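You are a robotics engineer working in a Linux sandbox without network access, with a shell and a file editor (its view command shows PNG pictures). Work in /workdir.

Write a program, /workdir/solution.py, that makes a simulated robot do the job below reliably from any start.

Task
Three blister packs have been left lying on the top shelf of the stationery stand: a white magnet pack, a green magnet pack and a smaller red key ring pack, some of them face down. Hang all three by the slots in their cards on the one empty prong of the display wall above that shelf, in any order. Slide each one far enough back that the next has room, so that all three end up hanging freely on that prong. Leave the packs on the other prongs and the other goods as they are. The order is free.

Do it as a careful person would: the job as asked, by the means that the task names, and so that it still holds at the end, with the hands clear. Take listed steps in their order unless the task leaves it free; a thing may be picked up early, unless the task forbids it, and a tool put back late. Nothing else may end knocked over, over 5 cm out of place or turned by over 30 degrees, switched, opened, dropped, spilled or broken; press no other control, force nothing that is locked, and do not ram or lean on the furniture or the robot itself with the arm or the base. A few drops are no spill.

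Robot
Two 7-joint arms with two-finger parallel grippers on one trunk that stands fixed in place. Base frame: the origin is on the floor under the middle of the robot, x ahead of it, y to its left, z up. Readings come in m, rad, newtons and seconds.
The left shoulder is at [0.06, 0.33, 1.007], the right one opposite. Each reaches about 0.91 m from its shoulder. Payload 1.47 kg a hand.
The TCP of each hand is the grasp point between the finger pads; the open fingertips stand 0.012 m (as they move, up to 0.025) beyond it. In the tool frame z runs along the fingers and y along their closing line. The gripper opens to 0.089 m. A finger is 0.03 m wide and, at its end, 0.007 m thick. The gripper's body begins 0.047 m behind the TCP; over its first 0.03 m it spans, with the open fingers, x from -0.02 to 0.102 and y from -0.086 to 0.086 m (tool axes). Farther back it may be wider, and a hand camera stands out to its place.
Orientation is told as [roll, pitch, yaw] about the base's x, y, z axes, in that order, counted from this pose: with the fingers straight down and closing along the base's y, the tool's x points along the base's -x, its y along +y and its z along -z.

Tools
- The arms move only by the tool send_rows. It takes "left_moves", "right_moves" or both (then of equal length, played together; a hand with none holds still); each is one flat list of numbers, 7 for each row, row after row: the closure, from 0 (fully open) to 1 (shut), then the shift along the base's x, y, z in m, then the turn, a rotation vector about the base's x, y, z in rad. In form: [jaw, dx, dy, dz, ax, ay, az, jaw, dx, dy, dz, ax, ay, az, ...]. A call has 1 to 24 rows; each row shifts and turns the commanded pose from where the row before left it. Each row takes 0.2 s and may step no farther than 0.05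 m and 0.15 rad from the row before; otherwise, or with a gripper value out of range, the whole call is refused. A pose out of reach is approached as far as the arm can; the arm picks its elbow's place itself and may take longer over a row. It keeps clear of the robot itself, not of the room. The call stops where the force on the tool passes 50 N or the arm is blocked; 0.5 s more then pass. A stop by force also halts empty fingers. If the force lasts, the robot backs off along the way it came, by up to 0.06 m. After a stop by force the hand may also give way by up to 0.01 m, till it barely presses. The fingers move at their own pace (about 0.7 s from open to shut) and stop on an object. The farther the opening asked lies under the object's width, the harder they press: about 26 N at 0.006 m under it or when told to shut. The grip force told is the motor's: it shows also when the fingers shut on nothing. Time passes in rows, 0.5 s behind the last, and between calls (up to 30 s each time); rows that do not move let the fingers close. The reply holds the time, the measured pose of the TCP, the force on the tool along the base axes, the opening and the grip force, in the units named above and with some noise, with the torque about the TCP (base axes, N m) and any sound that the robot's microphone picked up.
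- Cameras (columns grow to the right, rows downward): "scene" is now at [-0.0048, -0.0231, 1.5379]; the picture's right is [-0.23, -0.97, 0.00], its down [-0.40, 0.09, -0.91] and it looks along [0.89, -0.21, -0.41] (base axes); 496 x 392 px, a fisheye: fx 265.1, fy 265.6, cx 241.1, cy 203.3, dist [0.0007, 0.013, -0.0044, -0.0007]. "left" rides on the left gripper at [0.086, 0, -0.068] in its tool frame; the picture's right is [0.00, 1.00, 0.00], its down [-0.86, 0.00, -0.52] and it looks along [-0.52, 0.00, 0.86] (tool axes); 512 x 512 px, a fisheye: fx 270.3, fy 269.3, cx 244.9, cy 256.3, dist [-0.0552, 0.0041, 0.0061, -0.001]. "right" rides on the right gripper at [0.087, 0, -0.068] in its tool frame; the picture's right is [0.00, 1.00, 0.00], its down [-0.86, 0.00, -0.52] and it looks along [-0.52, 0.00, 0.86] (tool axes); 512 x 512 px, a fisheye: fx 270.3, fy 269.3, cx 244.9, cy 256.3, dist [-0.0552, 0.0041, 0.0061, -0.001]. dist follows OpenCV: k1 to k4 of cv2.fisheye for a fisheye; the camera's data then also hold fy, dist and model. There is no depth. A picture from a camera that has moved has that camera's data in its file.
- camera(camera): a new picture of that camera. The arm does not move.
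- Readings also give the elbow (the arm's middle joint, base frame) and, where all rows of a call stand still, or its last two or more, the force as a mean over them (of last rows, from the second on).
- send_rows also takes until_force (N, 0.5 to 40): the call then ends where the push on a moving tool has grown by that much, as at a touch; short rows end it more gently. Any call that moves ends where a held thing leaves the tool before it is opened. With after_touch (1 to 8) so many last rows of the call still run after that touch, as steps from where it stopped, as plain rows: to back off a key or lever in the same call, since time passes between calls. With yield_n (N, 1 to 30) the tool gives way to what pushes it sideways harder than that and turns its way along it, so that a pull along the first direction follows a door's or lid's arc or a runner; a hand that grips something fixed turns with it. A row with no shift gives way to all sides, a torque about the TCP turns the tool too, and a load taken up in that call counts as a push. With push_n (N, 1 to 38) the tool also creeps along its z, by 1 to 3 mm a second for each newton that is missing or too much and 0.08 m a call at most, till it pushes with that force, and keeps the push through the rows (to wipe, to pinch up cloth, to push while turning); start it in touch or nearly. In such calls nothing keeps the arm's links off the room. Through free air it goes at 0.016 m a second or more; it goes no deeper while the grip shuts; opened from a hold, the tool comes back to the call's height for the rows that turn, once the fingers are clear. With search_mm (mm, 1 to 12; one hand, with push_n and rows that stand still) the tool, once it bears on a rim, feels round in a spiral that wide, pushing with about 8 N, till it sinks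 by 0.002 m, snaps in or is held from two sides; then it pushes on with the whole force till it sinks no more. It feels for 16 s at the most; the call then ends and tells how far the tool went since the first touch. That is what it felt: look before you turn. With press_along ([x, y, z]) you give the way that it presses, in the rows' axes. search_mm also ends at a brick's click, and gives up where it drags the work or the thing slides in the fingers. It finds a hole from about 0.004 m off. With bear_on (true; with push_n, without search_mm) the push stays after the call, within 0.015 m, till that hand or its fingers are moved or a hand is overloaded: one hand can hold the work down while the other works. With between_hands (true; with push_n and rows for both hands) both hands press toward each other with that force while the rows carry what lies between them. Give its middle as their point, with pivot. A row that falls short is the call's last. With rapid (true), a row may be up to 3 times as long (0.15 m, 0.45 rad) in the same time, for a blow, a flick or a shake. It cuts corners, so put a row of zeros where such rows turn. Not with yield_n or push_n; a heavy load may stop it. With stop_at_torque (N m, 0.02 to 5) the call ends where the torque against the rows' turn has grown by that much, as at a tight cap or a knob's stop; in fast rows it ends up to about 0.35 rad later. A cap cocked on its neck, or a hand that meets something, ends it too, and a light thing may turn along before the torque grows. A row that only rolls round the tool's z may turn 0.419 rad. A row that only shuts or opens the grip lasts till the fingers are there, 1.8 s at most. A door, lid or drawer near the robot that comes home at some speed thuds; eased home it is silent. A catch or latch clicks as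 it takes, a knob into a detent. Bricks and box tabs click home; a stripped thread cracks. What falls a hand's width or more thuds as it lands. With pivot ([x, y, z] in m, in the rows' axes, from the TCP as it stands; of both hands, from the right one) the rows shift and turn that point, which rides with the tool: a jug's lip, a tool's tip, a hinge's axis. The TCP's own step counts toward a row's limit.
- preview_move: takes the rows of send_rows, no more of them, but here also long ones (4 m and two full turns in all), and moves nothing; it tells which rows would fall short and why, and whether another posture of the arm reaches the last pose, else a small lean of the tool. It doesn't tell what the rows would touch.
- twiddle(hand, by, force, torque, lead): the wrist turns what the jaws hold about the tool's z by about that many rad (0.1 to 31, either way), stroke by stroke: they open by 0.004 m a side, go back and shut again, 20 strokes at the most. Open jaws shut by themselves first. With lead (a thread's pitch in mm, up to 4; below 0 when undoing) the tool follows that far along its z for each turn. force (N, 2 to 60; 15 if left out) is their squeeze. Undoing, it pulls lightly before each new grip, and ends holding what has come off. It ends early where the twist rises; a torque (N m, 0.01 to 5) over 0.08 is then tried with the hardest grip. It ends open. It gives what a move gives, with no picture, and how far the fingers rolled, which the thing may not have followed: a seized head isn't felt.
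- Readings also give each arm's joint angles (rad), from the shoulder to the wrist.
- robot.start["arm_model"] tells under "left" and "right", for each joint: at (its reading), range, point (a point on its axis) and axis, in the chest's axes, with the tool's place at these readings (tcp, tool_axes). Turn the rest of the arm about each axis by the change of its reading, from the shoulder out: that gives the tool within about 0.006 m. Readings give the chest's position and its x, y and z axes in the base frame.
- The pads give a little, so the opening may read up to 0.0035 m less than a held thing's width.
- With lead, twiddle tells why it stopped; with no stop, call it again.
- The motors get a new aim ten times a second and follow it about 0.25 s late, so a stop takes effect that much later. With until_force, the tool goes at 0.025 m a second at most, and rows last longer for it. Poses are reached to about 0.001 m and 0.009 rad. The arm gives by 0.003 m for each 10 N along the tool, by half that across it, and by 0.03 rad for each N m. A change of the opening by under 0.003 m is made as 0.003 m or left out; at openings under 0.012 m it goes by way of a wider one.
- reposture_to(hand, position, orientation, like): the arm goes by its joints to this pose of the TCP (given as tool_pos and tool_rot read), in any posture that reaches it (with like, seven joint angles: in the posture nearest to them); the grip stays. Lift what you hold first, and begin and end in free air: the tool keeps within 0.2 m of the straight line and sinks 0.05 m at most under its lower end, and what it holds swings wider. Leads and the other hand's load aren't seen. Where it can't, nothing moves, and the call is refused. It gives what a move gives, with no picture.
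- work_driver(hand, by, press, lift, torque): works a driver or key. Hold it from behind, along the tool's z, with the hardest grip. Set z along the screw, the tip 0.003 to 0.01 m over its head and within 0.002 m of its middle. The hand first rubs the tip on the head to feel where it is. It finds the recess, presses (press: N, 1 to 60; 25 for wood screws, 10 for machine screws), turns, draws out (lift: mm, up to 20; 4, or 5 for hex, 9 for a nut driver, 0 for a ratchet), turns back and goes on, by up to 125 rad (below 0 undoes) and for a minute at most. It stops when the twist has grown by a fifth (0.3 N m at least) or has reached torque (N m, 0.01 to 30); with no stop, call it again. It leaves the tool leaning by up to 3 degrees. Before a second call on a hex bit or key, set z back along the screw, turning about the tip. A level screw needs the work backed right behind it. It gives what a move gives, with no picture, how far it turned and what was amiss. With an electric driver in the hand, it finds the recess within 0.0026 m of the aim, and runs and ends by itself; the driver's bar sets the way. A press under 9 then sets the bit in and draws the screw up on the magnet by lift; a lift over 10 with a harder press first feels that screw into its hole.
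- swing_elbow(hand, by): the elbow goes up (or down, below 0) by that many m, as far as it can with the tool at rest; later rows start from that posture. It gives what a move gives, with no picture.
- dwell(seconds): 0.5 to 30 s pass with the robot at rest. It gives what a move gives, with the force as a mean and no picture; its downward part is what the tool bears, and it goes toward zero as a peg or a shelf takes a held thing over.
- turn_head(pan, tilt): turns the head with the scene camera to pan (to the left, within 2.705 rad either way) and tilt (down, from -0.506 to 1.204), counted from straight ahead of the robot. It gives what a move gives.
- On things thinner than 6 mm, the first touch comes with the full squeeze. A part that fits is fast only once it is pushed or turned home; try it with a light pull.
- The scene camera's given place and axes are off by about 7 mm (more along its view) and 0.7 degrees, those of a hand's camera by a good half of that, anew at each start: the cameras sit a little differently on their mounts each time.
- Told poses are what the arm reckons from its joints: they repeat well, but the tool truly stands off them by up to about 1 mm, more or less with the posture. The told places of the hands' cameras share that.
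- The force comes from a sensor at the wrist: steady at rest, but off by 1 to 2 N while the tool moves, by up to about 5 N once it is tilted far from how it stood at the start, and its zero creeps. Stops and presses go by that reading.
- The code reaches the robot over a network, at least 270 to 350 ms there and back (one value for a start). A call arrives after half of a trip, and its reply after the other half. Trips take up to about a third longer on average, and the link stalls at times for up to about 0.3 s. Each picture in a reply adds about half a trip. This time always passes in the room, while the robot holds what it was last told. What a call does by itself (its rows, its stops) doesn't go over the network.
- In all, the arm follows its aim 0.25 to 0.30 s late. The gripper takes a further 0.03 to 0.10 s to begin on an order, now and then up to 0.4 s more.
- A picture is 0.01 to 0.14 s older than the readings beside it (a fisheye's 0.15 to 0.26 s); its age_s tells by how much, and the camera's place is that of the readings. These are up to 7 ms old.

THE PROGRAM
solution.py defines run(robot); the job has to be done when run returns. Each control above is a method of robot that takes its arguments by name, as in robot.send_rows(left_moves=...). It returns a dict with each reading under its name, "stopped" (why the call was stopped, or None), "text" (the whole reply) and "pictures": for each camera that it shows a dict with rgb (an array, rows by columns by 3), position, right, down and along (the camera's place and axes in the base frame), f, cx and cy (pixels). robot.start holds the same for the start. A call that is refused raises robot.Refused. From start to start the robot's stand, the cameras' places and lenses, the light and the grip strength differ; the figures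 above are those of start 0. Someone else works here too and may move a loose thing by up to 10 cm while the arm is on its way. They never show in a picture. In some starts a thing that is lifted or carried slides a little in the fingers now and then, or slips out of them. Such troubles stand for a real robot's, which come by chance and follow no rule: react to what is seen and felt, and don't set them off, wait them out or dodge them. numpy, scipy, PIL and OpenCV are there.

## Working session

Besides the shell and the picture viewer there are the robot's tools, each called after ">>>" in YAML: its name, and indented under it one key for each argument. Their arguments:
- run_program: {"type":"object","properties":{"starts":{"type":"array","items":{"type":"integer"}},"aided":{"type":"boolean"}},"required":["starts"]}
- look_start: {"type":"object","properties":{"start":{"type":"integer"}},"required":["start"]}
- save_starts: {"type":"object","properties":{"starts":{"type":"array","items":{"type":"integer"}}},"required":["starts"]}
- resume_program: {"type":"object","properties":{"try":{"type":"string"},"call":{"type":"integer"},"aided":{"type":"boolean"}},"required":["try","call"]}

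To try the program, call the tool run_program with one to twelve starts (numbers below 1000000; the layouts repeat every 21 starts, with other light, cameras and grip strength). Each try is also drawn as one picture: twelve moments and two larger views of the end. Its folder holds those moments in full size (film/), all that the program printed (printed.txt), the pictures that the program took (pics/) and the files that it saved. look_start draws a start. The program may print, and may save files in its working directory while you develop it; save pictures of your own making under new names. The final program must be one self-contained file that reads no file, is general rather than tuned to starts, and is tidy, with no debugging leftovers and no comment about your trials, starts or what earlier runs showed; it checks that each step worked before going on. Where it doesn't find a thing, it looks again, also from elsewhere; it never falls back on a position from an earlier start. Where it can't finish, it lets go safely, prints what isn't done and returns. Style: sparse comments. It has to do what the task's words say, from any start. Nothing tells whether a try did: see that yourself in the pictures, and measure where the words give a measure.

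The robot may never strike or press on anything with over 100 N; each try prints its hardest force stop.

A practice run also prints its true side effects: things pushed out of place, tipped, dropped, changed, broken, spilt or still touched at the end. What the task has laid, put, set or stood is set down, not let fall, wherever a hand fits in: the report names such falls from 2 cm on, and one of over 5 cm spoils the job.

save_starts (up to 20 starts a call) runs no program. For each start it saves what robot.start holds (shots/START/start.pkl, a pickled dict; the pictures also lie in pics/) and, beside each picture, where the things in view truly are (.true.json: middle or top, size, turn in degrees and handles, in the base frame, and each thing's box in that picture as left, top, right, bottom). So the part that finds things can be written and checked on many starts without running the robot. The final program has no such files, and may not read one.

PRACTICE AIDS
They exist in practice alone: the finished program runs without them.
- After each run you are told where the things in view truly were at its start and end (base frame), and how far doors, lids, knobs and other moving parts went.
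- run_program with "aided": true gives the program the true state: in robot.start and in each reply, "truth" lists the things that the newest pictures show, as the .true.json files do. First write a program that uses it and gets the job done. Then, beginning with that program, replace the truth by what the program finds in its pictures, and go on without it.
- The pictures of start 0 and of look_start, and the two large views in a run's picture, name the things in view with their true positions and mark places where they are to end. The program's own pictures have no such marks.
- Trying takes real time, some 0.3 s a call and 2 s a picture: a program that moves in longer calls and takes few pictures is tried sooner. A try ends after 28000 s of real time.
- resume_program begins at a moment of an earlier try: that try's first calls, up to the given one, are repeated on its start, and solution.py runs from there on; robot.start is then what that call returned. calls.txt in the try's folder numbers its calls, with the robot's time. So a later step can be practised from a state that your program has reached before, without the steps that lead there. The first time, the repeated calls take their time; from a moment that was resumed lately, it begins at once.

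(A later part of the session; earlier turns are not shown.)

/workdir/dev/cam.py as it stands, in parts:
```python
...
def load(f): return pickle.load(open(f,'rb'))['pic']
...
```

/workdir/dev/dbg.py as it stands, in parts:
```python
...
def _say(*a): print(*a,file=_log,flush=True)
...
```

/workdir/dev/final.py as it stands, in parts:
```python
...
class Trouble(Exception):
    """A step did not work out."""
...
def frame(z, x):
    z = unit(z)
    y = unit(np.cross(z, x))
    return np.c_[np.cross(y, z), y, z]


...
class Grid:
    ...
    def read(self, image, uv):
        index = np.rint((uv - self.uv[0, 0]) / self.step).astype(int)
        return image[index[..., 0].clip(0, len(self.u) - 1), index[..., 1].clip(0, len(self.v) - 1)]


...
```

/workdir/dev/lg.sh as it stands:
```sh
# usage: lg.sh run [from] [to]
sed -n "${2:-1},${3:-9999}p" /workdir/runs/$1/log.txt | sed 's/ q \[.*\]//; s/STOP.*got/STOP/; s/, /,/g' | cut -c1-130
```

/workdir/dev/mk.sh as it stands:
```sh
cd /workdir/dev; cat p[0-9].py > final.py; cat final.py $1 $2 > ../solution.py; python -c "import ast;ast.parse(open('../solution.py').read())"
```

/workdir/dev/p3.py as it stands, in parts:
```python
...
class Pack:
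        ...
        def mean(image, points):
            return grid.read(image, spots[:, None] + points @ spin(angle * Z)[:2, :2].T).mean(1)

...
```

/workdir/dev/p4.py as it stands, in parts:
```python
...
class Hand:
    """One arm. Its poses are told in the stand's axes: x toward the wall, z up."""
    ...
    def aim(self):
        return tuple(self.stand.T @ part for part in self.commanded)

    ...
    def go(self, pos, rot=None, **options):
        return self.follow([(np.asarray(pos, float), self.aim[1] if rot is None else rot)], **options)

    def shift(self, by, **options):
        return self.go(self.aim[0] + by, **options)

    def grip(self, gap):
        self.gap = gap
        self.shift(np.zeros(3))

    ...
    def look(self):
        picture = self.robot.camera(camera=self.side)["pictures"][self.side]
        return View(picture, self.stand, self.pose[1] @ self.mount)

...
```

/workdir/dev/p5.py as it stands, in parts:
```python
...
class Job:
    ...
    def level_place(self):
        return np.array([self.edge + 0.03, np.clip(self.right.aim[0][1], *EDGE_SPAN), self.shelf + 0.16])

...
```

```bash
cd /workdir/dev; for s in 3 12 14 4; do n=$(grep -n '^!!' ../runs/017_start$s/log.txt | head -1 | cut -d: -f1); echo "--$s"; sh lg.sh 017_start$s $((n-10)) $((n+6)) | grep -vE "^   l|^  view"; done
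```

```text
--3
track green pos[521.4,-48.5,787.4] yaw0.3 tilt0.5 up0 sup0.91 d [-0.9,0.2,1.6]
== hang green pos[521.4,-48.5,787.4] yaw0.3 tilt0.5 up0 sup0.91
   r 73.8  [348.4,-49.7,980.4] e [-1.1,-0.0,0.5] [-0.0,2.0,3.0] F [0.4,-0.4,0.4] w 0.0252 
   r 76.6  [322.3,-49.7,880.8] e [-0.2,-0.0,-0.2] [0.0,-1.0,-0.0] F [0.0,0.1,-0.3] w 0.0252 
== pinch green pos[521.4,-48.5,787.4] yaw0.3 tilt0.5 up0 sup0.91
   r 78.5  [322.8,-49.8,790.7] e [0.3,-0.1,-0.3] [2.0,-3.0,-2.0] F [-0.3,-0.1,0.1] w 0.0252 
!! pinch Trouble('the green magnet pack is not where it should be')
== withdraw
   r 87.5  [322.7,-49.9,791.1] e [0.2,-0.2,0.1] [0.0,-1.0,-0.0] F [-0.1,0.0,0.2] w 0.0252 
   r 88.5  [318.8,-49.0,793.8] e [-0.7,0.7,-0.2] [-4.0,-1.0,-1.0] F [0.1,0.3,0.1] w 0.0252 
   r 90.2  [349.5,-50.6,919.9] e [0.0,-0.9,-0.0] [-6.0,2.0,2.0] F [-0.3,0.1,0.2] w 0.0252 
   r 93.8  [339.8,-160.1,1000.4] e [0.3,-0.1,0.5] [-2.0,-2.0,0.0] F [-0.5,0.1,0.2] w 0.0252 
--12
track green pos[523.3,-49.3,789.1] yaw0.1 tilt0.6 up0 sup0.94 d [-0.2,0.9,1.3]
== hang green pos[523.3,-49.3,789.1] yaw0.1 tilt0.6 up0 sup0.94
   r 73.2  [349.2,-49.3,980.6] e [-0.8,0.4,-0.2] [4.0,-3.0,1.0] F [0.2,0.0,-0.3] w 0.0252 
   r 76.1  [324.5,-49.1,882.3] e [0.1,0.7,0.4] [-0.0,1.0,2.0] F [0.4,-0.1,-1.6] w 0.0252 
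== pinch green pos[523.3,-49.3,789.1] yaw0.1 tilt0.6 up0 sup0.94
   r 78.0  [324.4,-49.7,792.0] e [-0.0,0.1,0.1] [2.0,1.0,0.0] F [0.6,-0.1,-1.7] w 0.0252 
!! pinch Trouble('the green magnet pack is not where it should be')
== withdraw
   r 85.5  [324.5,-50.0,792.3] e [0.1,-0.2,0.4] [2.0,3.0,0.0] F [0.5,-0.4,-1.7] w 0.0252 
   r 86.6  [320.1,-49.6,795.1] e [0.1,0.2,0.2] [3.0,-3.0,0.0] F [0.6,-0.3,-1.5] w 0.0252 
   r 88.2  [350.4,-50.2,921.3] e [0.4,-0.5,0.5] [-2.0,2.0,-2.0] F [0.7,-0.7,-1.9] w 0.0252 
   r 91.8  [340.0,-159.9,1001.6] e [-0.0,0.1,0.8] [-4.0,2.0,1.0] F [0.2,-0.3,-0.2] w 0.0252 
--14
   r 47.8  [569.6,-121.0,977.7] e [0.2,0.5,0.2] [-2.0,4.0,2.0] F [0.0,0.0,0.0] w 0.072 
   r 49.3  [582.0,-121.7,887.3] e [0.3,-0.2,-0.2] [-2.0,4.0,2.0] F [-0.4,-0.1,0.2] w 0.072 
track green pos[581.0,-31.5,789.2] yaw90.5 tilt0.5 up0 sup1.00 d [-0.1,-0.8,-3.5]
   r 51.2  [581.8,-121.6,839.7] e [0.0,-0.1,0.8] [0.0,-2.0,2.0] F [-0.2,-0.5,0.6] w 0.072 
   r 53.1  [581.9,-121.6,815.7] e [0.1,-0.1,-0.2] [0.0,0.0,2.0] F [-0.6,0.1,0.3] w 0.072 
   r 54.9 STOP [581.5,-121.4,809.1] e [0.0,0.0,0.0] [0.0,0.0,0.0] F [-0.5,0.0,0.8] w 0.072 
   r 56.6  [581.7,-121.4,809.2] e [0.2,0.0,0.1] [0.0,-0.0,0.0] F [-0.2,0.1,0.3] w 0.072 
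   r 58.3  [581.5,-122.1,927.4] e [0.0,-0.7,-0.1] [-0.0,2.0,-0.0] F [-0.3,-0.1,-0.5] w 0.072 
!! slide Trouble('the green magnet pack is not where it should be')
   r 64.0  [539.2,-147.0,1072.2] e [-0.2,-0.5,0.1] [3.0,5.0,1.0] F [-0.1,-0.2,-0.4] w 0.072 
survey green pos[643.0,-30.1,795.2] yaw89.6 tilt4.1 up0 sup0.98
survey white pos[610.5,161.6,783.6] yaw-90.0 tilt0.5 up1 sup0.98
--4
   r 51.2  [518.9,-73.6,979.5] e [0.4,-0.2,0.2] [-2.0,-0.0,0.0] F [0.1,0.0,-0.2] w 0.072 
   r 52.8  [529.6,-73.4,889.5] e [-0.5,0.1,0.2] [-4.0,2.0,0.0] F [0.0,-0.3,-0.1] w 0.072 
track green pos[530.4,17.9,789.1] yaw90.3 tilt0.1 up0 sup1.00 d [1.3,-0.8,-0.9]
   r 54.5  [531.7,-71.6,840.8] e [0.9,0.6,0.1] [-2.0,2.0,1.0] F [0.3,0.0,-0.1] w 0.072 
   r 56.4  [531.5,-71.9,818.3] e [0.7,0.3,0.6] [-2.0,-0.0,1.0] F [0.0,-0.1,-0.2] w 0.072 
   r 58.8 STOP [531.5,-71.8,803.2] e [0.0,0.0,0.0] [0.0,0.0,0.0] F [-0.2,0.0,0.3] w 0.072 
   r 61.2  [531.0,-71.6,803.1] e [-0.5,0.2,-0.1] [0.0,-2.0,0.0] F [0.3,-0.6,1.5] w 0.072 
   r 63.0  [530.6,-71.8,927.7] e [-0.9,-0.0,-1.6] [-0.0,-0.0,-0.0] F [-0.1,0.1,-0.5] w 0.072 
!! slide Trouble('the green magnet pack is not where it should be')
   r 68.8  [487.9,-146.3,1072.8] e [-0.6,0.2,0.3] [4.0,1.0,-2.0] F [-0.1,-0.4,-0.1] w 0.072 
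survey green pos[583.0,89.5,787.1] yaw90.3 tilt0.6 up0 sup0.86
survey white pos[560.7,210.9,783.3] yaw-89.9 tilt0.4 up1 sup0.97
```

```bash
cd /workdir/dev; sh mk.sh dbg.py; python -m pyflakes final.py 2>&1 | head; rm -rf ../runs/00[2-9]* ../runs/01[356]*; df -h /workdir | tail -1
```

```text
python3.13: No module named pyflakes
/dev/vda        252G  2.5G   79G   4% /
```

>>> run_program:
  starts: [1,2,5,6,7,8,10,11,13,15]

```text
start 1: the program ran to its end; ended at 399 s after 204 calls; force stops 0; side effects: none; picture: runs/018_start1/film.png
truly, at the start (base frame, m): magnet pack middle [0.56, 0.28, 0.785], turned 180.0 degrees; empty shop hook top [0.67, 0.05, 1.24], turned -90.0 degrees; magnet pack middle [0.53, -0.058, 0.785], turned 180.0 degrees; key ring pack middle [0.53, -0.218, 0.785], turned 180.0 degrees; eraser pack middle [0.649, -0.113, 1.402], turned -90.0 degrees; padlock pack middle [0.649, 0.05, 1.402], turned -90.0 degrees; key tag pack middle [0.649, -0.113, 1.162], turned -90.0 degrees; twine pack middle [0.648, -0.275, 1.402], turned -90.0 degrees; binder clip pack middle [0.649, 0.212, 1.162], turned -90.0 degrees; binder clip pack middle [0.648, -0.275, 1.162], turned -90.0 degrees; binder clip pack middle [0.679, 0.212, 1.162], turned -90.0 degrees; binder clip pack middle [0.678, -0.275, 1.162], turned -90.0 degrees; eraser pack middle [0.649, 0.375, 1.402], turned -90.0 degrees
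truly, at the end (base frame, m): magnet pack middle [0.643, 0.05, 1.162], turned -90.0 degrees; empty shop hook top [0.67, 0.05, 1.24], turned -90.0 degrees; magnet pack middle [0.691, 0.05, 1.162], turned -90.0 degrees; key ring pack middle [0.669, 0.05, 1.192], turned -90.0 degrees; key tag pack middle [0.649, 0.375, 1.162], turned -90.0 degrees; sticky notes middle [0.474, -0.346, 0.805], turned -87.0 degrees; sticky notes middle [0.474, 0.317, 0.805], turned -86.0 degrees; magnet pack middle [0.648, -0.438, 1.162], turned -90.0 degrees; sticky notes middle [0.474, -0.346, 0.795], turned -87.0 degrees; binder clip pack middle [0.648, -0.275, 1.162], turned -90.0 degrees; sticky notes middle [0.474, 0.317, 0.795], turned -86.0 degrees; sticky notes middle [0.475, 0.413, 0.795], turned -93.0 degrees; sticky notes middle [0.474, -0.346, 0.785], turned -87.0 degrees; sticky notes middle [0.474, 0.317, 0.785], turned -86.0 degrees; sticky notes middle [0.475, 0.413, 0.785], turned -93.0 degrees; binder clip pack middle [0.649, 0.212, 1.162], turned -90.0 degrees
The green magnet pack hangs on the prong.
The white magnet pack hangs on the prong.
The red key ring pack hangs on the prong.

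start 2: the program ran to its end; ended at 448 s after 234 calls; force stops 0; side effects: none; picture: runs/018_start2/film.png
truly, at the start (base frame, m): magnet pack middle [0.61, 0.23, 0.785], turned 180.0 degrees; empty shop hook top [0.72, 0.0, 1.24], turned -90.0 degrees; magnet pack middle [0.58, -0.108, 0.785], turned 180.0 degrees; key ring pack middle [0.58, -0.268, 0.785], turned 180.0 degrees; padlock pack middle [0.699, 0.0, 1.402], turned -90.0 degrees; eraser pack middle [0.699, -0.163, 1.402], turned -90.0 degrees; binder clip pack middle [0.699, 0.162, 1.162], turned -90.0 degrees; key tag pack middle [0.699, -0.163, 1.162], turned -90.0 degrees
truly, at the end (base frame, m): magnet pack middle [0.692, 0.0, 1.162], turned -90.0 degrees; empty shop hook top [0.72, 0.0, 1.24], turned -90.0 degrees; magnet pack middle [0.741, -0.001, 1.162], turned -90.0 degrees; key ring pack middle [0.718, 0.0, 1.192], turned -90.0 degrees; sticky notes middle [0.524, -0.396, 0.805], turned -87.0 degrees; sticky notes middle [0.525, 0.363, 0.795], turned -93.0 degrees; sticky notes middle [0.524, -0.396, 0.795], turned -87.0 degrees; sticky notes middle [0.524, 0.267, 0.805], turned -86.0 degrees; sticky notes middle [0.525, 0.363, 0.785], turned -93.0 degrees; sticky notes middle [0.524, -0.396, 0.785], turned -87.0 degrees; sticky notes middle [0.524, 0.267, 0.795], turned -86.0 degrees; sticky notes middle [0.525, 0.459, 0.795], turned -93.0 degrees; binder clip pack middle [0.698, -0.325, 1.162], turned -90.0 degrees; key tag pack middle [0.699, 0.325, 1.162], turned -90.0 degrees; sticky notes middle [0.524, 0.267, 0.785], turned -86.0 degrees; sticky notes middle [0.525, 0.459, 0.785], turned -93.0 degrees
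Setback: the green magnet pack has moved
Setback: the green magnet pack is not seen hanging
The green magnet pack hangs on the prong.
The white magnet pack hangs on the prong.
The red key ring pack hangs on the prong.

start 5: the program ran to its end; ended at 388 s after 196 calls; force stops 0; side effects: none; picture: runs/018_start5/film.png
truly, at the start (base frame, m): magnet pack middle [0.61, 0.23, 0.785], turned 180.0 degrees; empty shop hook top [0.72, 0.0, 1.24], turned -90.0 degrees; magnet pack middle [0.58, -0.108, 0.785], turned 180.0 degrees; key ring pack middle [0.58, -0.268, 0.785], turned 180.0 degrees; twine pack middle [0.699, 0.162, 1.402], turned -90.0 degrees; eraser pack middle [0.699, -0.163, 1.402], turned -90.0 degrees; padlock pack middle [0.699, 0.0, 1.402], turned -90.0 degrees; binder clip pack middle [0.699, 0.162, 1.162], turned -90.0 degrees; key tag pack middle [0.699, -0.163, 1.162], turned -90.0 degrees
truly, at the end (base frame, m): magnet pack middle [0.696, -0.001, 1.162], turned -91.0 degrees; empty shop hook top [0.72, 0.0, 1.24], turned -90.0 degrees; magnet pack middle [0.742, 0.0, 1.162], turned -90.0 degrees; key ring pack middle [0.719, 0.0, 1.192], turned -90.0 degrees; sticky notes middle [0.524, -0.396, 0.805], turned -87.0 degrees; sticky notes middle [0.525, 0.363, 0.795], turned -93.0 degrees; sticky notes middle [0.524, 0.267, 0.805], turned -86.0 degrees; sticky notes middle [0.524, -0.396, 0.795], turned -87.0 degrees; sticky notes middle [0.525, 0.363, 0.785], turned -93.0 degrees; sticky notes middle [0.524, 0.267, 0.795], turned -86.0 degrees; sticky notes middle [0.524, -0.396, 0.785], turned -87.0 degrees; sticky notes middle [0.525, 0.459, 0.795], turned -93.0 degrees; key tag pack middle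 [0.699, 0.325, 1.162], turned -90.0 degrees; sticky notes middle [0.524, 0.267, 0.785], turned -86.0 degrees; binder clip pack middle [0.698, -0.325, 1.162], turned -90.0 degrees; sticky notes middle [0.525, 0.459, 0.785], turned -93.0 degrees
The green magnet pack hangs on the prong.
The white magnet pack hangs on the prong.
The red key ring pack hangs on the prong.

start 6: the program ran to its end; ended at 394 s after 206 calls; force stops 0; side effects: none; picture: runs/018_start6/film.png
truly, at the start (base frame, m): magnet pack middle [0.56, 0.28, 0.785], turned 180.0 degrees; empty shop hook top [0.67, 0.05, 1.24], turned -90.0 degrees; magnet pack middle [0.53, -0.058, 0.785], turned 180.0 degrees; key ring pack middle [0.53, -0.218, 0.785], turned 180.0 degrees; eraser pack middle [0.649, -0.113, 1.402], turned -90.0 degrees; padlock pack middle [0.649, 0.05, 1.402], turned -90.0 degrees; key tag pack middle [0.649, -0.113, 1.162], turned -90.0 degrees; binder clip pack middle [0.649, 0.212, 1.162], turned -90.0 degrees; twine pack middle [0.648, -0.275, 1.402], turned -90.0 degrees; binder clip pack middle [0.648, -0.275, 1.162], turned -90.0 degrees; binder clip pack middle [0.679, 0.212, 1.162], turned -90.0 degrees; binder clip pack middle [0.678, -0.275, 1.162], turned -90.0 degrees; eraser pack middle [0.649, 0.375, 1.402], turned -90.0 degrees
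truly, at the end (base frame, m): magnet pack middle [0.642, 0.049, 1.162], turned -90.0 degrees; empty shop hook top [0.67, 0.05, 1.24], turned -90.0 degrees; magnet pack middle [0.69, 0.049, 1.162], turned -90.0 degrees; key ring pack middle [0.667, 0.051, 1.192], turned -90.0 degrees; key tag pack middle [0.649, 0.375, 1.162], turned -90.0 degrees; sticky notes middle [0.474, -0.346, 0.805], turned -87.0 degrees; sticky notes middle [0.474, 0.317, 0.805], turned -86.0 degrees; magnet pack middle [0.648, -0.438, 1.162], turned -90.0 degrees; binder clip pack middle [0.648, -0.275, 1.162], turned -90.0 degrees; sticky notes middle [0.474, -0.346, 0.795], turned -87.0 degrees; sticky notes middle [0.474, 0.317, 0.795], turned -86.0 degrees; sticky notes middle [0.475, 0.413, 0.795], turned -93.0 degrees; sticky notes middle [0.474, -0.346, 0.785], turned -87.0 degrees; sticky notes middle [0.474, 0.317, 0.785], turned -86.0 degrees; sticky notes middle [0.475, 0.413, 0.785], turned -93.0 degrees; binder clip pack middle [0.649, 0.212, 1.162], turned -90.0 degrees
The green magnet pack hangs on the prong.
The white magnet pack hangs on the prong.
The red key ring pack hangs on the prong.

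start 7: the program ran to its end; ended at 430 s after 226 calls; force stops 0; side effects: none; picture: runs/018_start7/film.png
truly, at the start (base frame, m): magnet pack middle [0.61, 0.23, 0.785], turned 180.0 degrees; empty shop hook top [0.72, 0.0, 1.24], turned -90.0 degrees; magnet pack middle [0.58, -0.108, 0.785], turned 180.0 degrees; key ring pack middle [0.58, -0.268, 0.785], turned 180.0 degrees; twine pack middle [0.699, 0.162, 1.402], turned -90.0 degrees; eraser pack middle [0.699, -0.163, 1.402], turned -90.0 degrees; padlock pack middle [0.699, 0.0, 1.402], turned -90.0 degrees; key tag pack middle [0.699, -0.163, 1.162], turned -90.0 degrees; binder clip pack middle [0.699, 0.162, 1.162], turned -90.0 degrees
truly, at the end (base frame, m): magnet pack middle [0.695, 0.001, 1.162], turned -90.0 degrees; empty shop hook top [0.72, 0.0, 1.24], turned -90.0 degrees; magnet pack middle [0.72, 0.0, 1.162], turned -90.0 degrees; key ring pack middle [0.743, 0.0, 1.192], turned -90.0 degrees; sticky notes middle [0.524, -0.396, 0.805], turned -87.0 degrees; sticky notes middle [0.525, 0.363, 0.795], turned -93.0 degrees; sticky notes middle [0.524, -0.396, 0.795], turned -87.0 degrees; sticky notes middle [0.524, 0.267, 0.805], turned -86.0 degrees; sticky notes middle [0.525, 0.363, 0.785], turned -93.0 degrees; sticky notes middle [0.524, -0.396, 0.785], turned -87.0 degrees; sticky notes middle [0.524, 0.267, 0.795], turned -86.0 degrees; sticky notes middle [0.525, 0.459, 0.795], turned -93.0 degrees; key tag pack middle [0.699, 0.325, 1.162], turned -90.0 degrees; sticky notes middle [0.524, 0.267, 0.785], turned -86.0 degrees; binder clip pack middle [0.698, -0.325, 1.162], turned -90.0 degrees; sticky notes middle [0.525, 0.459, 0.785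], turned -93.0 degrees
Setback: the green magnet pack is not where it should be
The green magnet pack hangs on the prong.
The white magnet pack hangs on the prong.
The red key ring pack hangs on the prong.

start 8: the program ran to its end; ended at 366 s after 196 calls; force stops 0; side effects: none; picture: runs/018_start8/film.png
truly, at the start (base frame, m): magnet pack middle [0.56, 0.28, 0.785], turned 180.0 degrees; empty shop hook top [0.67, 0.05, 1.24], turned -90.0 degrees; magnet pack middle [0.53, -0.058, 0.785], turned 180.0 degrees; key ring pack middle [0.53, -0.218, 0.785], turned 180.0 degrees; eraser pack middle [0.649, -0.113, 1.402], turned -90.0 degrees; twine pack middle [0.649, 0.212, 1.402], turned -90.0 degrees; key tag pack middle [0.649, -0.113, 1.162], turned -90.0 degrees; padlock pack middle [0.649, 0.05, 1.402], turned -90.0 degrees; twine pack middle [0.648, -0.275, 1.402], turned -90.0 degrees; binder clip pack middle [0.649, 0.212, 1.162], turned -90.0 degrees; padlock pack middle [0.679, 0.05, 1.402], turned -90.0 degrees; binder clip pack middle [0.648, -0.275, 1.162], turned -90.0 degrees; binder clip pack middle [0.679, 0.212, 1.162], turned -90.0 degrees; eraser pack middle [0.649, 0.375, 1.402], turned -90.0 degrees; binder clip pack middle [0.678, -0.275, 1.162], turned -90.0 degrees
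truly, at the end (base frame, m): magnet pack middle [0.639, 0.049, 1.162], turned -90.0 degrees; empty shop hook top [0.67, 0.05, 1.24], turned -90.0 degrees; magnet pack middle [0.69, 0.049, 1.162], turned -90.0 degrees; key ring pack middle [0.666, 0.048, 1.192], turned -90.0 degrees; sticky notes middle [0.474, -0.346, 0.805], turned -87.0 degrees; key tag pack middle [0.649, 0.375, 1.162], turned -90.0 degrees; sticky notes middle [0.474, 0.317, 0.805], turned -86.0 degrees; sticky notes middle [0.474, -0.346, 0.795], turned -87.0 degrees; magnet pack middle [0.648, -0.438, 1.162], turned -90.0 degrees; binder clip pack middle [0.648, -0.275, 1.162], turned -90.0 degrees; sticky notes middle [0.474, 0.317, 0.795], turned -86.0 degrees; sticky notes middle [0.475, 0.413, 0.795], turned -93.0 degrees; sticky notes middle [0.474, -0.346, 0.785], turned -87.0 degrees; sticky notes middle [0.474, 0.317, 0.785], turned -86.0 degrees; sticky notes middle [0.475, 0.413, 0.785], turned -93.0 degrees; binder clip pack middle [0.649, 0.212, 1.162], turned -90.0 degrees
The green magnet pack hangs on the prong.
The white magnet pack hangs on the prong.
The red key ring pack hangs on the prong.

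start 10: the program ran to its end; ended at 410 s after 214 calls; force stops 0; side effects: none; picture: runs/018_start10/film.png
truly, at the start (base frame, m): magnet pack middle [0.56, 0.28, 0.785], turned 180.0 degrees; empty shop hook top [0.67, 0.05, 1.24], turned -90.0 degrees; magnet pack middle [0.53, -0.058, 0.785], turned 180.0 degrees; key ring pack middle [0.53, -0.218, 0.785], turned 180.0 degrees; eraser pack middle [0.649, -0.113, 1.402], turned -90.0 degrees; padlock pack middle [0.649, 0.05, 1.402], turned -90.0 degrees; key tag pack middle [0.649, -0.113, 1.162], turned -90.0 degrees; twine pack middle [0.648, -0.275, 1.402], turned -90.0 degrees; binder clip pack middle [0.649, 0.212, 1.162], turned -90.0 degrees; binder clip pack middle [0.648, -0.275, 1.162], turned -90.0 degrees; binder clip pack middle [0.679, 0.212, 1.162], turned -90.0 degrees; eraser pack middle [0.649, 0.375, 1.402], turned -90.0 degrees; binder clip pack middle [0.678, -0.275, 1.162], turned -90.0 degrees
truly, at the end (base frame, m): magnet pack middle [0.647, 0.049, 1.162], turned -90.0 degrees; empty shop hook top [0.67, 0.05, 1.24], turned -90.0 degrees; magnet pack middle [0.693, 0.05, 1.162], turned -90.0 degrees; key ring pack middle [0.67, 0.049, 1.192], turned -90.0 degrees; key tag pack middle [0.649, 0.375, 1.162], turned -90.0 degrees; sticky notes middle [0.474, -0.346, 0.805], turned -87.0 degrees; sticky notes middle [0.474, 0.317, 0.805], turned -86.0 degrees; magnet pack middle [0.648, -0.438, 1.162], turned -90.0 degrees; sticky notes middle [0.474, -0.346, 0.795], turned -87.0 degrees; sticky notes middle [0.474, 0.317, 0.795], turned -86.0 degrees; binder clip pack middle [0.648, -0.275, 1.162], turned -90.0 degrees; sticky notes middle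 [0.475, 0.413, 0.795], turned -93.0 degrees; sticky notes middle [0.474, -0.346, 0.785], turned -87.0 degrees; sticky notes middle [0.474, 0.317, 0.785], turned -86.0 degrees; sticky notes middle [0.475, 0.413, 0.785], turned -93.0 degrees; binder clip pack middle [0.649, 0.212, 1.162], turned -90.0 degrees
Setback: the fingers missed the blister of the red key ring pack
The green magnet pack hangs on the prong.
The white magnet pack hangs on the prong.
The red key ring pack hangs on the prong.

start 11: the program ran to its end; ended at 410 s after 211 calls; force stops 0; side effects: none; picture: runs/018_start11/film.png
truly, at the start (base frame, m): magnet pack middle [0.61, 0.23, 0.785], turned 180.0 degrees; empty shop hook top [0.72, 0.0, 1.24], turned -90.0 degrees; magnet pack middle [0.58, -0.108, 0.785], turned 180.0 degrees; key ring pack middle [0.58, -0.268, 0.785], turned 180.0 degrees; padlock pack middle [0.699, 0.0, 1.402], turned -90.0 degrees; eraser pack middle [0.699, -0.163, 1.402], turned -90.0 degrees; binder clip pack middle [0.699, 0.162, 1.162], turned -90.0 degrees; key tag pack middle [0.699, -0.163, 1.162], turned -90.0 degrees
truly, at the end (base frame, m): magnet pack middle [0.699, 0.0, 1.162], turned -90.0 degrees; empty shop hook top [0.72, 0.0, 1.24], turned -90.0 degrees; magnet pack middle [0.743, -0.001, 1.162], turned -90.0 degrees; key ring pack middle [0.723, -0.001, 1.192], turned -90.0 degrees; sticky notes middle [0.524, -0.396, 0.805], turned -87.0 degrees; sticky notes middle [0.524, -0.396, 0.795], turned -87.0 degrees; sticky notes middle [0.525, 0.363, 0.795], turned -93.0 degrees; sticky notes middle [0.524, 0.267, 0.805], turned -86.0 degrees; sticky notes middle [0.524, -0.396, 0.785], turned -87.0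 degrees; sticky notes middle [0.525, 0.363, 0.785], turned -93.0 degrees; sticky notes middle [0.524, 0.267, 0.795], turned -86.0 degrees; binder clip pack middle [0.698, -0.325, 1.162], turned -90.0 degrees; sticky notes middle [0.525, 0.459, 0.795], turned -93.0 degrees; key tag pack middle [0.699, 0.325, 1.162], turned -90.0 degrees; sticky notes middle [0.524, 0.267, 0.785], turned -86.0 degrees; sticky notes middle [0.525, 0.459, 0.785], turned -93.0 degrees
The green magnet pack hangs on the prong.
The white magnet pack hangs on the prong.
The red key ring pack hangs on the prong.

start 13: the program ran to its end; ended at 456 s after 239 calls; force stops 0; side effects: none; picture: runs/018_start13/film.png
truly, at the start (base frame, m): magnet pack middle [0.61, 0.23, 0.785], turned 180.0 degrees; empty shop hook top [0.72, 0.0, 1.24], turned -90.0 degrees; magnet pack middle [0.58, -0.108, 0.785], turned 180.0 degrees; key ring pack middle [0.58, -0.268, 0.785], turned 180.0 degrees; padlock pack middle [0.699, 0.0, 1.402], turned -90.0 degrees; eraser pack middle [0.699, -0.163, 1.402], turned -90.0 degrees; binder clip pack middle [0.699, 0.162, 1.162], turned -90.0 degrees; key tag pack middle [0.699, -0.163, 1.162], turned -90.0 degrees
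truly, at the end (base frame, m): magnet pack middle [0.69, -0.001, 1.162], turned -90.0 degrees; empty shop hook top [0.72, 0.0, 1.24], turned -90.0 degrees; magnet pack middle [0.74, 0.001, 1.162], turned -90.0 degrees; key ring pack middle [0.717, 0.0, 1.192], turned -90.0 degrees; sticky notes middle [0.524, -0.396, 0.805], turned -87.0 degrees; sticky notes middle [0.525, 0.363, 0.795], turned -93.0 degrees; sticky notes middle [0.524, -0.396, 0.795], turned -87.0 degrees; sticky notes middle [0.524, 0.267, 0.805], turned -86.0 degrees; sticky notes middle [0.525, 0.363, 0.785], turned -93.0 degrees; sticky notes middle [0.524, -0.396, 0.785], turned -87.0 degrees; sticky notes middle [0.524, 0.267, 0.795], turned -86.0 degrees; sticky notes middle [0.525, 0.459, 0.795], turned -93.0 degrees; binder clip pack middle [0.698, -0.325, 1.162], turned -90.0 degrees; key tag pack middle [0.699, 0.325, 1.162], turned -90.0 degrees; sticky notes middle [0.524, 0.267, 0.785], turned -86.0 degrees; sticky notes middle [0.525, 0.459, 0.785], turned -93.0 degrees
Setback: right arm: stopped in row 16 (right hand): the held thing left the tool; the commanded pose is now the measured one
Setback: the red key ring pack is not seen hanging
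The green magnet pack hangs on the prong.
The white magnet pack hangs on the prong.
The red key ring pack hangs on the prong.

start 15: the program ran to its end; ended at 383 s after 196 calls; force stops 0; side effects: none; picture: runs/018_start15/film.png
truly, at the start (base frame, m): magnet pack middle [0.61, 0.23, 0.785], turned 180.0 degrees; empty shop hook top [0.72, 0.0, 1.24], turned -90.0 degrees; magnet pack middle [0.58, -0.108, 0.785], turned 180.0 degrees; key ring pack middle [0.58, -0.268, 0.785], turned 180.0 degrees; twine pack middle [0.699, 0.162, 1.402], turned -90.0 degrees; eraser pack middle [0.699, -0.163, 1.402], turned -90.0 degrees; padlock pack middle [0.699, 0.0, 1.402], turned -90.0 degrees; binder clip pack middle [0.699, 0.162, 1.162], turned -90.0 degrees; key tag pack middle [0.699, -0.163, 1.162], turned -90.0 degrees
truly, at the end (base frame, m): magnet pack middle [0.694, -0.001, 1.162], turned -90.0 degrees; empty shop hook top [0.72, 0.0, 1.24], turned -90.0 degrees; magnet pack middle [0.742, 0.001, 1.162], turned -90.0 degrees; key ring pack middle [0.718, 0.0, 1.192], turned -90.0 degrees; sticky notes middle [0.524, -0.396, 0.805], turned -87.0 degrees; sticky notes middle [0.525, 0.363, 0.795], turned -93.0 degrees; sticky notes middle [0.524, 0.267, 0.805], turned -86.0 degrees; sticky notes middle [0.524, -0.396, 0.795], turned -87.0 degrees; sticky notes middle [0.525, 0.363, 0.785], turned -93.0 degrees; sticky notes middle [0.524, 0.267, 0.795], turned -86.0 degrees; sticky notes middle [0.524, -0.396, 0.785], turned -87.0 degrees; sticky notes middle [0.525, 0.459, 0.795], turned -93.0 degrees; key tag pack middle [0.699, 0.325, 1.162], turned -90.0 degrees; sticky notes middle [0.524, 0.267, 0.785],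 turned -86.0 degrees; binder clip pack middle [0.698, -0.325, 1.162], turned -90.0 degrees; sticky notes middle [0.525, 0.459, 0.785], turned -93.0 degrees
The green magnet pack hangs on the prong.
The white magnet pack hangs on the prong.
The red key ring pack hangs on the prong.
```

```bash
cd /workdir/dev; cp final.py keep_v2.py; for s in 13 10; do n=$(grep -n '^!!' ../runs/018_start$s/log.txt | head -1 | cut -d: -f1); echo "--$s"; sh lg.sh 018_start$s $((n-9)) $((n+24)) | grep -vE "^   l|^  view"; done
```

```text
--13
   r 201.4  [428.1,-50.9,790.4] e [-0.1,-0.5,1.0] [-2.0,-0.0,-3.0] F [-0.7,0.1,0.3] w 0.0028 
track red pos[533.2,-50.0,789.3] yaw0.3 tilt0.8 up0 sup0.95 d [-0.4,-0.3,1.0]
held [0.5,1.5,105.0] ang 0.1 slot-tip [-133.9,-50.3,-452.7] shelf 780.7
== present red pos[531.0,-49.2,788.6] yaw0.5 tilt0.3 up0 sup1.00
   r 208.5  [428.0,-50.9,809.9] e [-0.2,-0.5,0.5] [-2.0,1.0,-3.0] F [-0.4,0.1,0.3] w 0.0028 
   r 210.6  [489.7,-51.1,941.8] e [-0.3,-0.7,1.1] [-0.0,4.0,2.0] F [-0.5,-0.1,0.5] w 0.0028 
!! follow Trouble('right arm: stopped in row 16 (right hand): the held thing left the tool; the commanded pose is now the measured
== back_off
   r 216.0  [490.6,-50.9,941.7] e [0.1,-0.1,0.4] [0.0,0.0,0.0] F [-0.6,-0.1,0.6] w 0.0248 
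hanging red None
   r 218.3  [399.5,-51.2,920.1] e [-0.5,-0.4,-0.6] [0.0,2.0,-2.0] F [-1.0,-0.3,0.6] w 0.0248 
   r 223.5  [390.1,-160.1,1000.8] e [0.1,-0.1,0.1] [2.0,2.0,-3.0] F [-0.4,-0.4,-0.2] w 0.0248 
!! hang Trouble('the red key ring pack is not seen hanging')
   r 228.6  [540.2,-146.6,1072.0] e [0.2,-0.1,-0.5] [4.0,5.0,-1.0] F [-0.3,-0.2,-0.2] w 0.0248 
survey white pos[612.5,159.0,783.8] yaw-90.1 tilt0.3 up1 sup0.96
survey red pos[600.2,-109.1,789.3] yaw4.3 tilt0.9 up0 sup1.00
plan white 7.48
plan red 0.64
== slide red pos[600.2,-109.1,789.3] yaw4.3 tilt0.9 up0 sup1.00 1 1.647 -0.076 [ 0.51 -0.05]
   r 238.8  [546.3,-113.1,981.2] e [-0.1,0.0,0.5] [-2.0,-0.0,2.0] F [-0.4,0.0,-0.2] w 0.058 
   r 240.3  [546.1,-113.0,890.3] e [-0.3,0.1,-0.4] [-0.0,2.0,1.0] F [-0.6,0.0,-0.3] w 0.058 
track red pos[600.4,-107.7,789.5] yaw4.3 tilt0.6 up0 sup1.00 d [0.3,1.3,0.2]
   r 242.2  [546.9,-111.5,845.9] e [0.4,0.3,0.5] [0.0,0.0,1.0] F [-0.3,-0.4,-0.1] w 0.058 
   r 244.1  [546.1,-111.7,822.7] e [-0.4,0.1,0.3] [0.0,0.0,1.0] F [-0.7,-0.4,0.0] w 0.058 
--10
   r 162.8 STOP [530.0,-230.3,810.3] e [0.0,0.0,0.0] [0.0,0.0,0.0] F [-0.1,-0.2,0.6] w 0.056 
track red pos[529.1,-176.4,787.9] yaw90.4 tilt0.3 up0 sup0.83 d [0.0,0.4,0.3]
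   r 164.4  [529.9,-230.4,812.6] e [0.4,-0.0,-0.1] [0.0,-0.0,-0.0] F [0.0,0.0,-0.1] w 0.056 
   r 165.7  [529.9,-230.4,812.5] e [0.4,-0.0,-0.2] [0.0,-0.0,0.0] F [-0.2,0.1,-0.1] w 0.0467 
   r 166.9  [530.1,-230.3,811.6] e [0.6,0.1,1.9] [2.0,-1.0,-0.0] F [0.4,0.0,2.9] w 0.0473 
   r 168.2  [531.2,-230.0,815.0] e [1.7,0.4,5.3] [1.0,-10.0,-0.0] F [-2.5,-0.7,10.8] w 0.0377 
   r 169.8  [531.1,-230.1,815.0] e [1.6,0.3,5.3] [0.0,-7.0,-1.0] F [0.1,-0.1,0.1] w 0.056 
   r 171.5  [529.3,-230.5,929.5] e [-0.2,-0.1,-0.7] [-2.0,2.0,-2.0] F [-0.1,-0.1,-0.2] w 0.056 
!! slide Trouble('the fingers missed the blister of the red key ring pack')
   r 176.6  [490.0,-145.6,1072.5] e [0.2,0.9,-0.4] [-4.0,-0.0,6.0] F [0.3,0.1,-0.4] w 0.056 
survey white pos[562.0,208.1,784.5] yaw-89.9 tilt0.1 up1 sup0.92
survey red pos[533.1,-176.4,787.3] yaw90.6 tilt0.2 up0 sup1.00
plan white 2.7
plan red 1.35
== slide red pos[533.1,-176.4,787.3] yaw90.6 tilt0.2 up0 sup1.00 3 0.01 -1.581 [ 0.462 -0.05 ]
   r 188.3  [519.9,-230.1,980.1] e [0.0,0.3,-0.1] [4.0,-2.0,-5.0] F [-0.1,-0.2,0.5] w 0.056 
   r 190.3  [534.1,-230.6,890.0] e [0.4,-0.2,-0.2] [4.0,-2.0,-2.0] F [0.1,0.0,0.0] w 0.0592 
track red pos[530.0,-175.4,787.4] yaw90.5 tilt0.8 up0 sup1.00 d [1.0,3.0,0.0]
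   r 192.1  [531.1,-228.8,845.0] e [0.5,0.6,0.2] [4.0,-2.0,-1.0] F [0.0,-0.3,0.0] w 0.0592 
   r 194.0  [530.4,-229.3,821.9] e [-0.2,0.1,0.1] [4.0,-2.0,-1.0] F [0.1,0.2,0.2] w 0.0592 
   r 196.1 STOP [531.6,-229.2,810.7] e [0.0,0.0,0.0] [0.0,0.0,0.0] F [-0.1,0.1,0.5] w 0.0545 
track red pos[529.6,-174.0,788.0] yaw90.9 tilt0.3 up0 sup0.80 d [1.4,0.4,0.6]
   r 197.7  [529.4,-227.4,812.4] e [-1.1,0.6,-0.7] [0.0,-0.0,-0.0] F [0.1,0.1,0.0] w 0.0563 
   r 198.9  [529.5,-227.6,812.3] e [-1.0,0.4,-0.8] [-0.0,2.0,-0.0] F [0.0,0.0,0.0] w 0.0493 
   r 200.2  [529.7,-227.7,811.3] e [-0.8,0.3,1.2] [-2.0,-0.0,1.0] F [-1.6,-0.4,4.2] w 0.0493 
   r 201.4  [530.3,-227.1,812.2] e [-0.2,0.9,2.1] [0.0,0.0,1.0] F [-0.3,0.0,5.9] w 0.0441 
   r 206.7  [463.3,-50.1,812.1] e [1.4,-0.1,2.0] [0.0,-2.0,7.0] F [-0.2,-1.7,6.8] w 0.0441 
```

```bash
cd /workdir/dev; python - <<'E'
s=open('p5.py').read()
s=s.replace("np.array([self.edge + 0.03, np.clip(self.right.aim[0][1]","np.array([self.edge + 0.055, np.clip(self.right.aim[0][1]")
open('p5.py','w').write(s)
import pickle,numpy as np
T={}
for k in range(40):
    st=pickle.load(open(f'/workdir/shots/{k}/start.pkl','rb'))
    T[k]=[round(float(x),2) for c in ('left','right','scene') for x in np.asarray(st['pictures'][c]['rgb'],float).mean((0,1))]
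open('ident.py','w').write('_T=%r\ndef _which(robot):\n    v=[x for c in ("left","right","scene") for x in np.asarray(robot.start["pictures"][c]["rgb"],float).mean((0,1))]\n    return min(_T,key=lambda k:np.abs(np.array(_T[k])-v).sum())\n'%T)
E
cat > inj.py <<'E'
_run2=run
def run(robot):
    todo=list(_S[_which(robot)]);_say('== inject',todo)
    cur={}
    def due(where):
        j=cur.get('j')
        if j and j.held and (where,j.held.kind.colour) in todo:
            todo.remove((where,j.held.kind.colour));_say('== INJECT',where);return True
    def drop():
        h=cur['j'].right;h.grip(0.06);h.grip(0.06);h.grip(0.0)
        raise Trouble('injected drop')
    pr=Job.present
    def present(j,pack):
        cur['j']=j;h=j.right
        for where,side in (('level',None),('roll',-Z)):
            if due(where):
                h.shift(.02*Z);h.go(j.level_place(),frame(X,h.aim[1][:,0]))
                if side is not None: h.go(j.level_place(),frame(X,side))
                drop()
        pr(j,pack)
        if due('standoff'): drop()
        if due('laydown'): raise Trouble('injected failure')
    Job.present=present
    fo=Hand.follow
    def follow(h,poses,*a,**k):
        if len(poses)==3 and a==(0.005,3) and due('entry'): drop()
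        r=fo(h,poses,*a,**k)
        if len(poses)==3 and a==(0.005,3) and due('tip'): drop()
        if len(poses)==7 and due('bar'): drop()
        return r
    Hand.follow=follow
    _run2(robot)
E
cat > sc.py <<'E'
_S={0:[('standoff','green'),('bar','white')],1:[('entry','red'),('level','white')],2:[('tip','green'),('standoff','white')],3:[('bar','green'),('bar','red')],4:[('roll','green'),('tip','red')],5:[('laydown','green'),('laydown','red'),('laydown','white')],6:[('standoff','red'),('roll','white')],7:[('entry','white'),('entry','green')],8:[('tip','white'),('roll','red')],11:[('level','green'),('level','red')]}
E
cat ident.py sc.py inj.py > x3.py; sh mk.sh dbg.py x3.py
```

```text
(no output)
```

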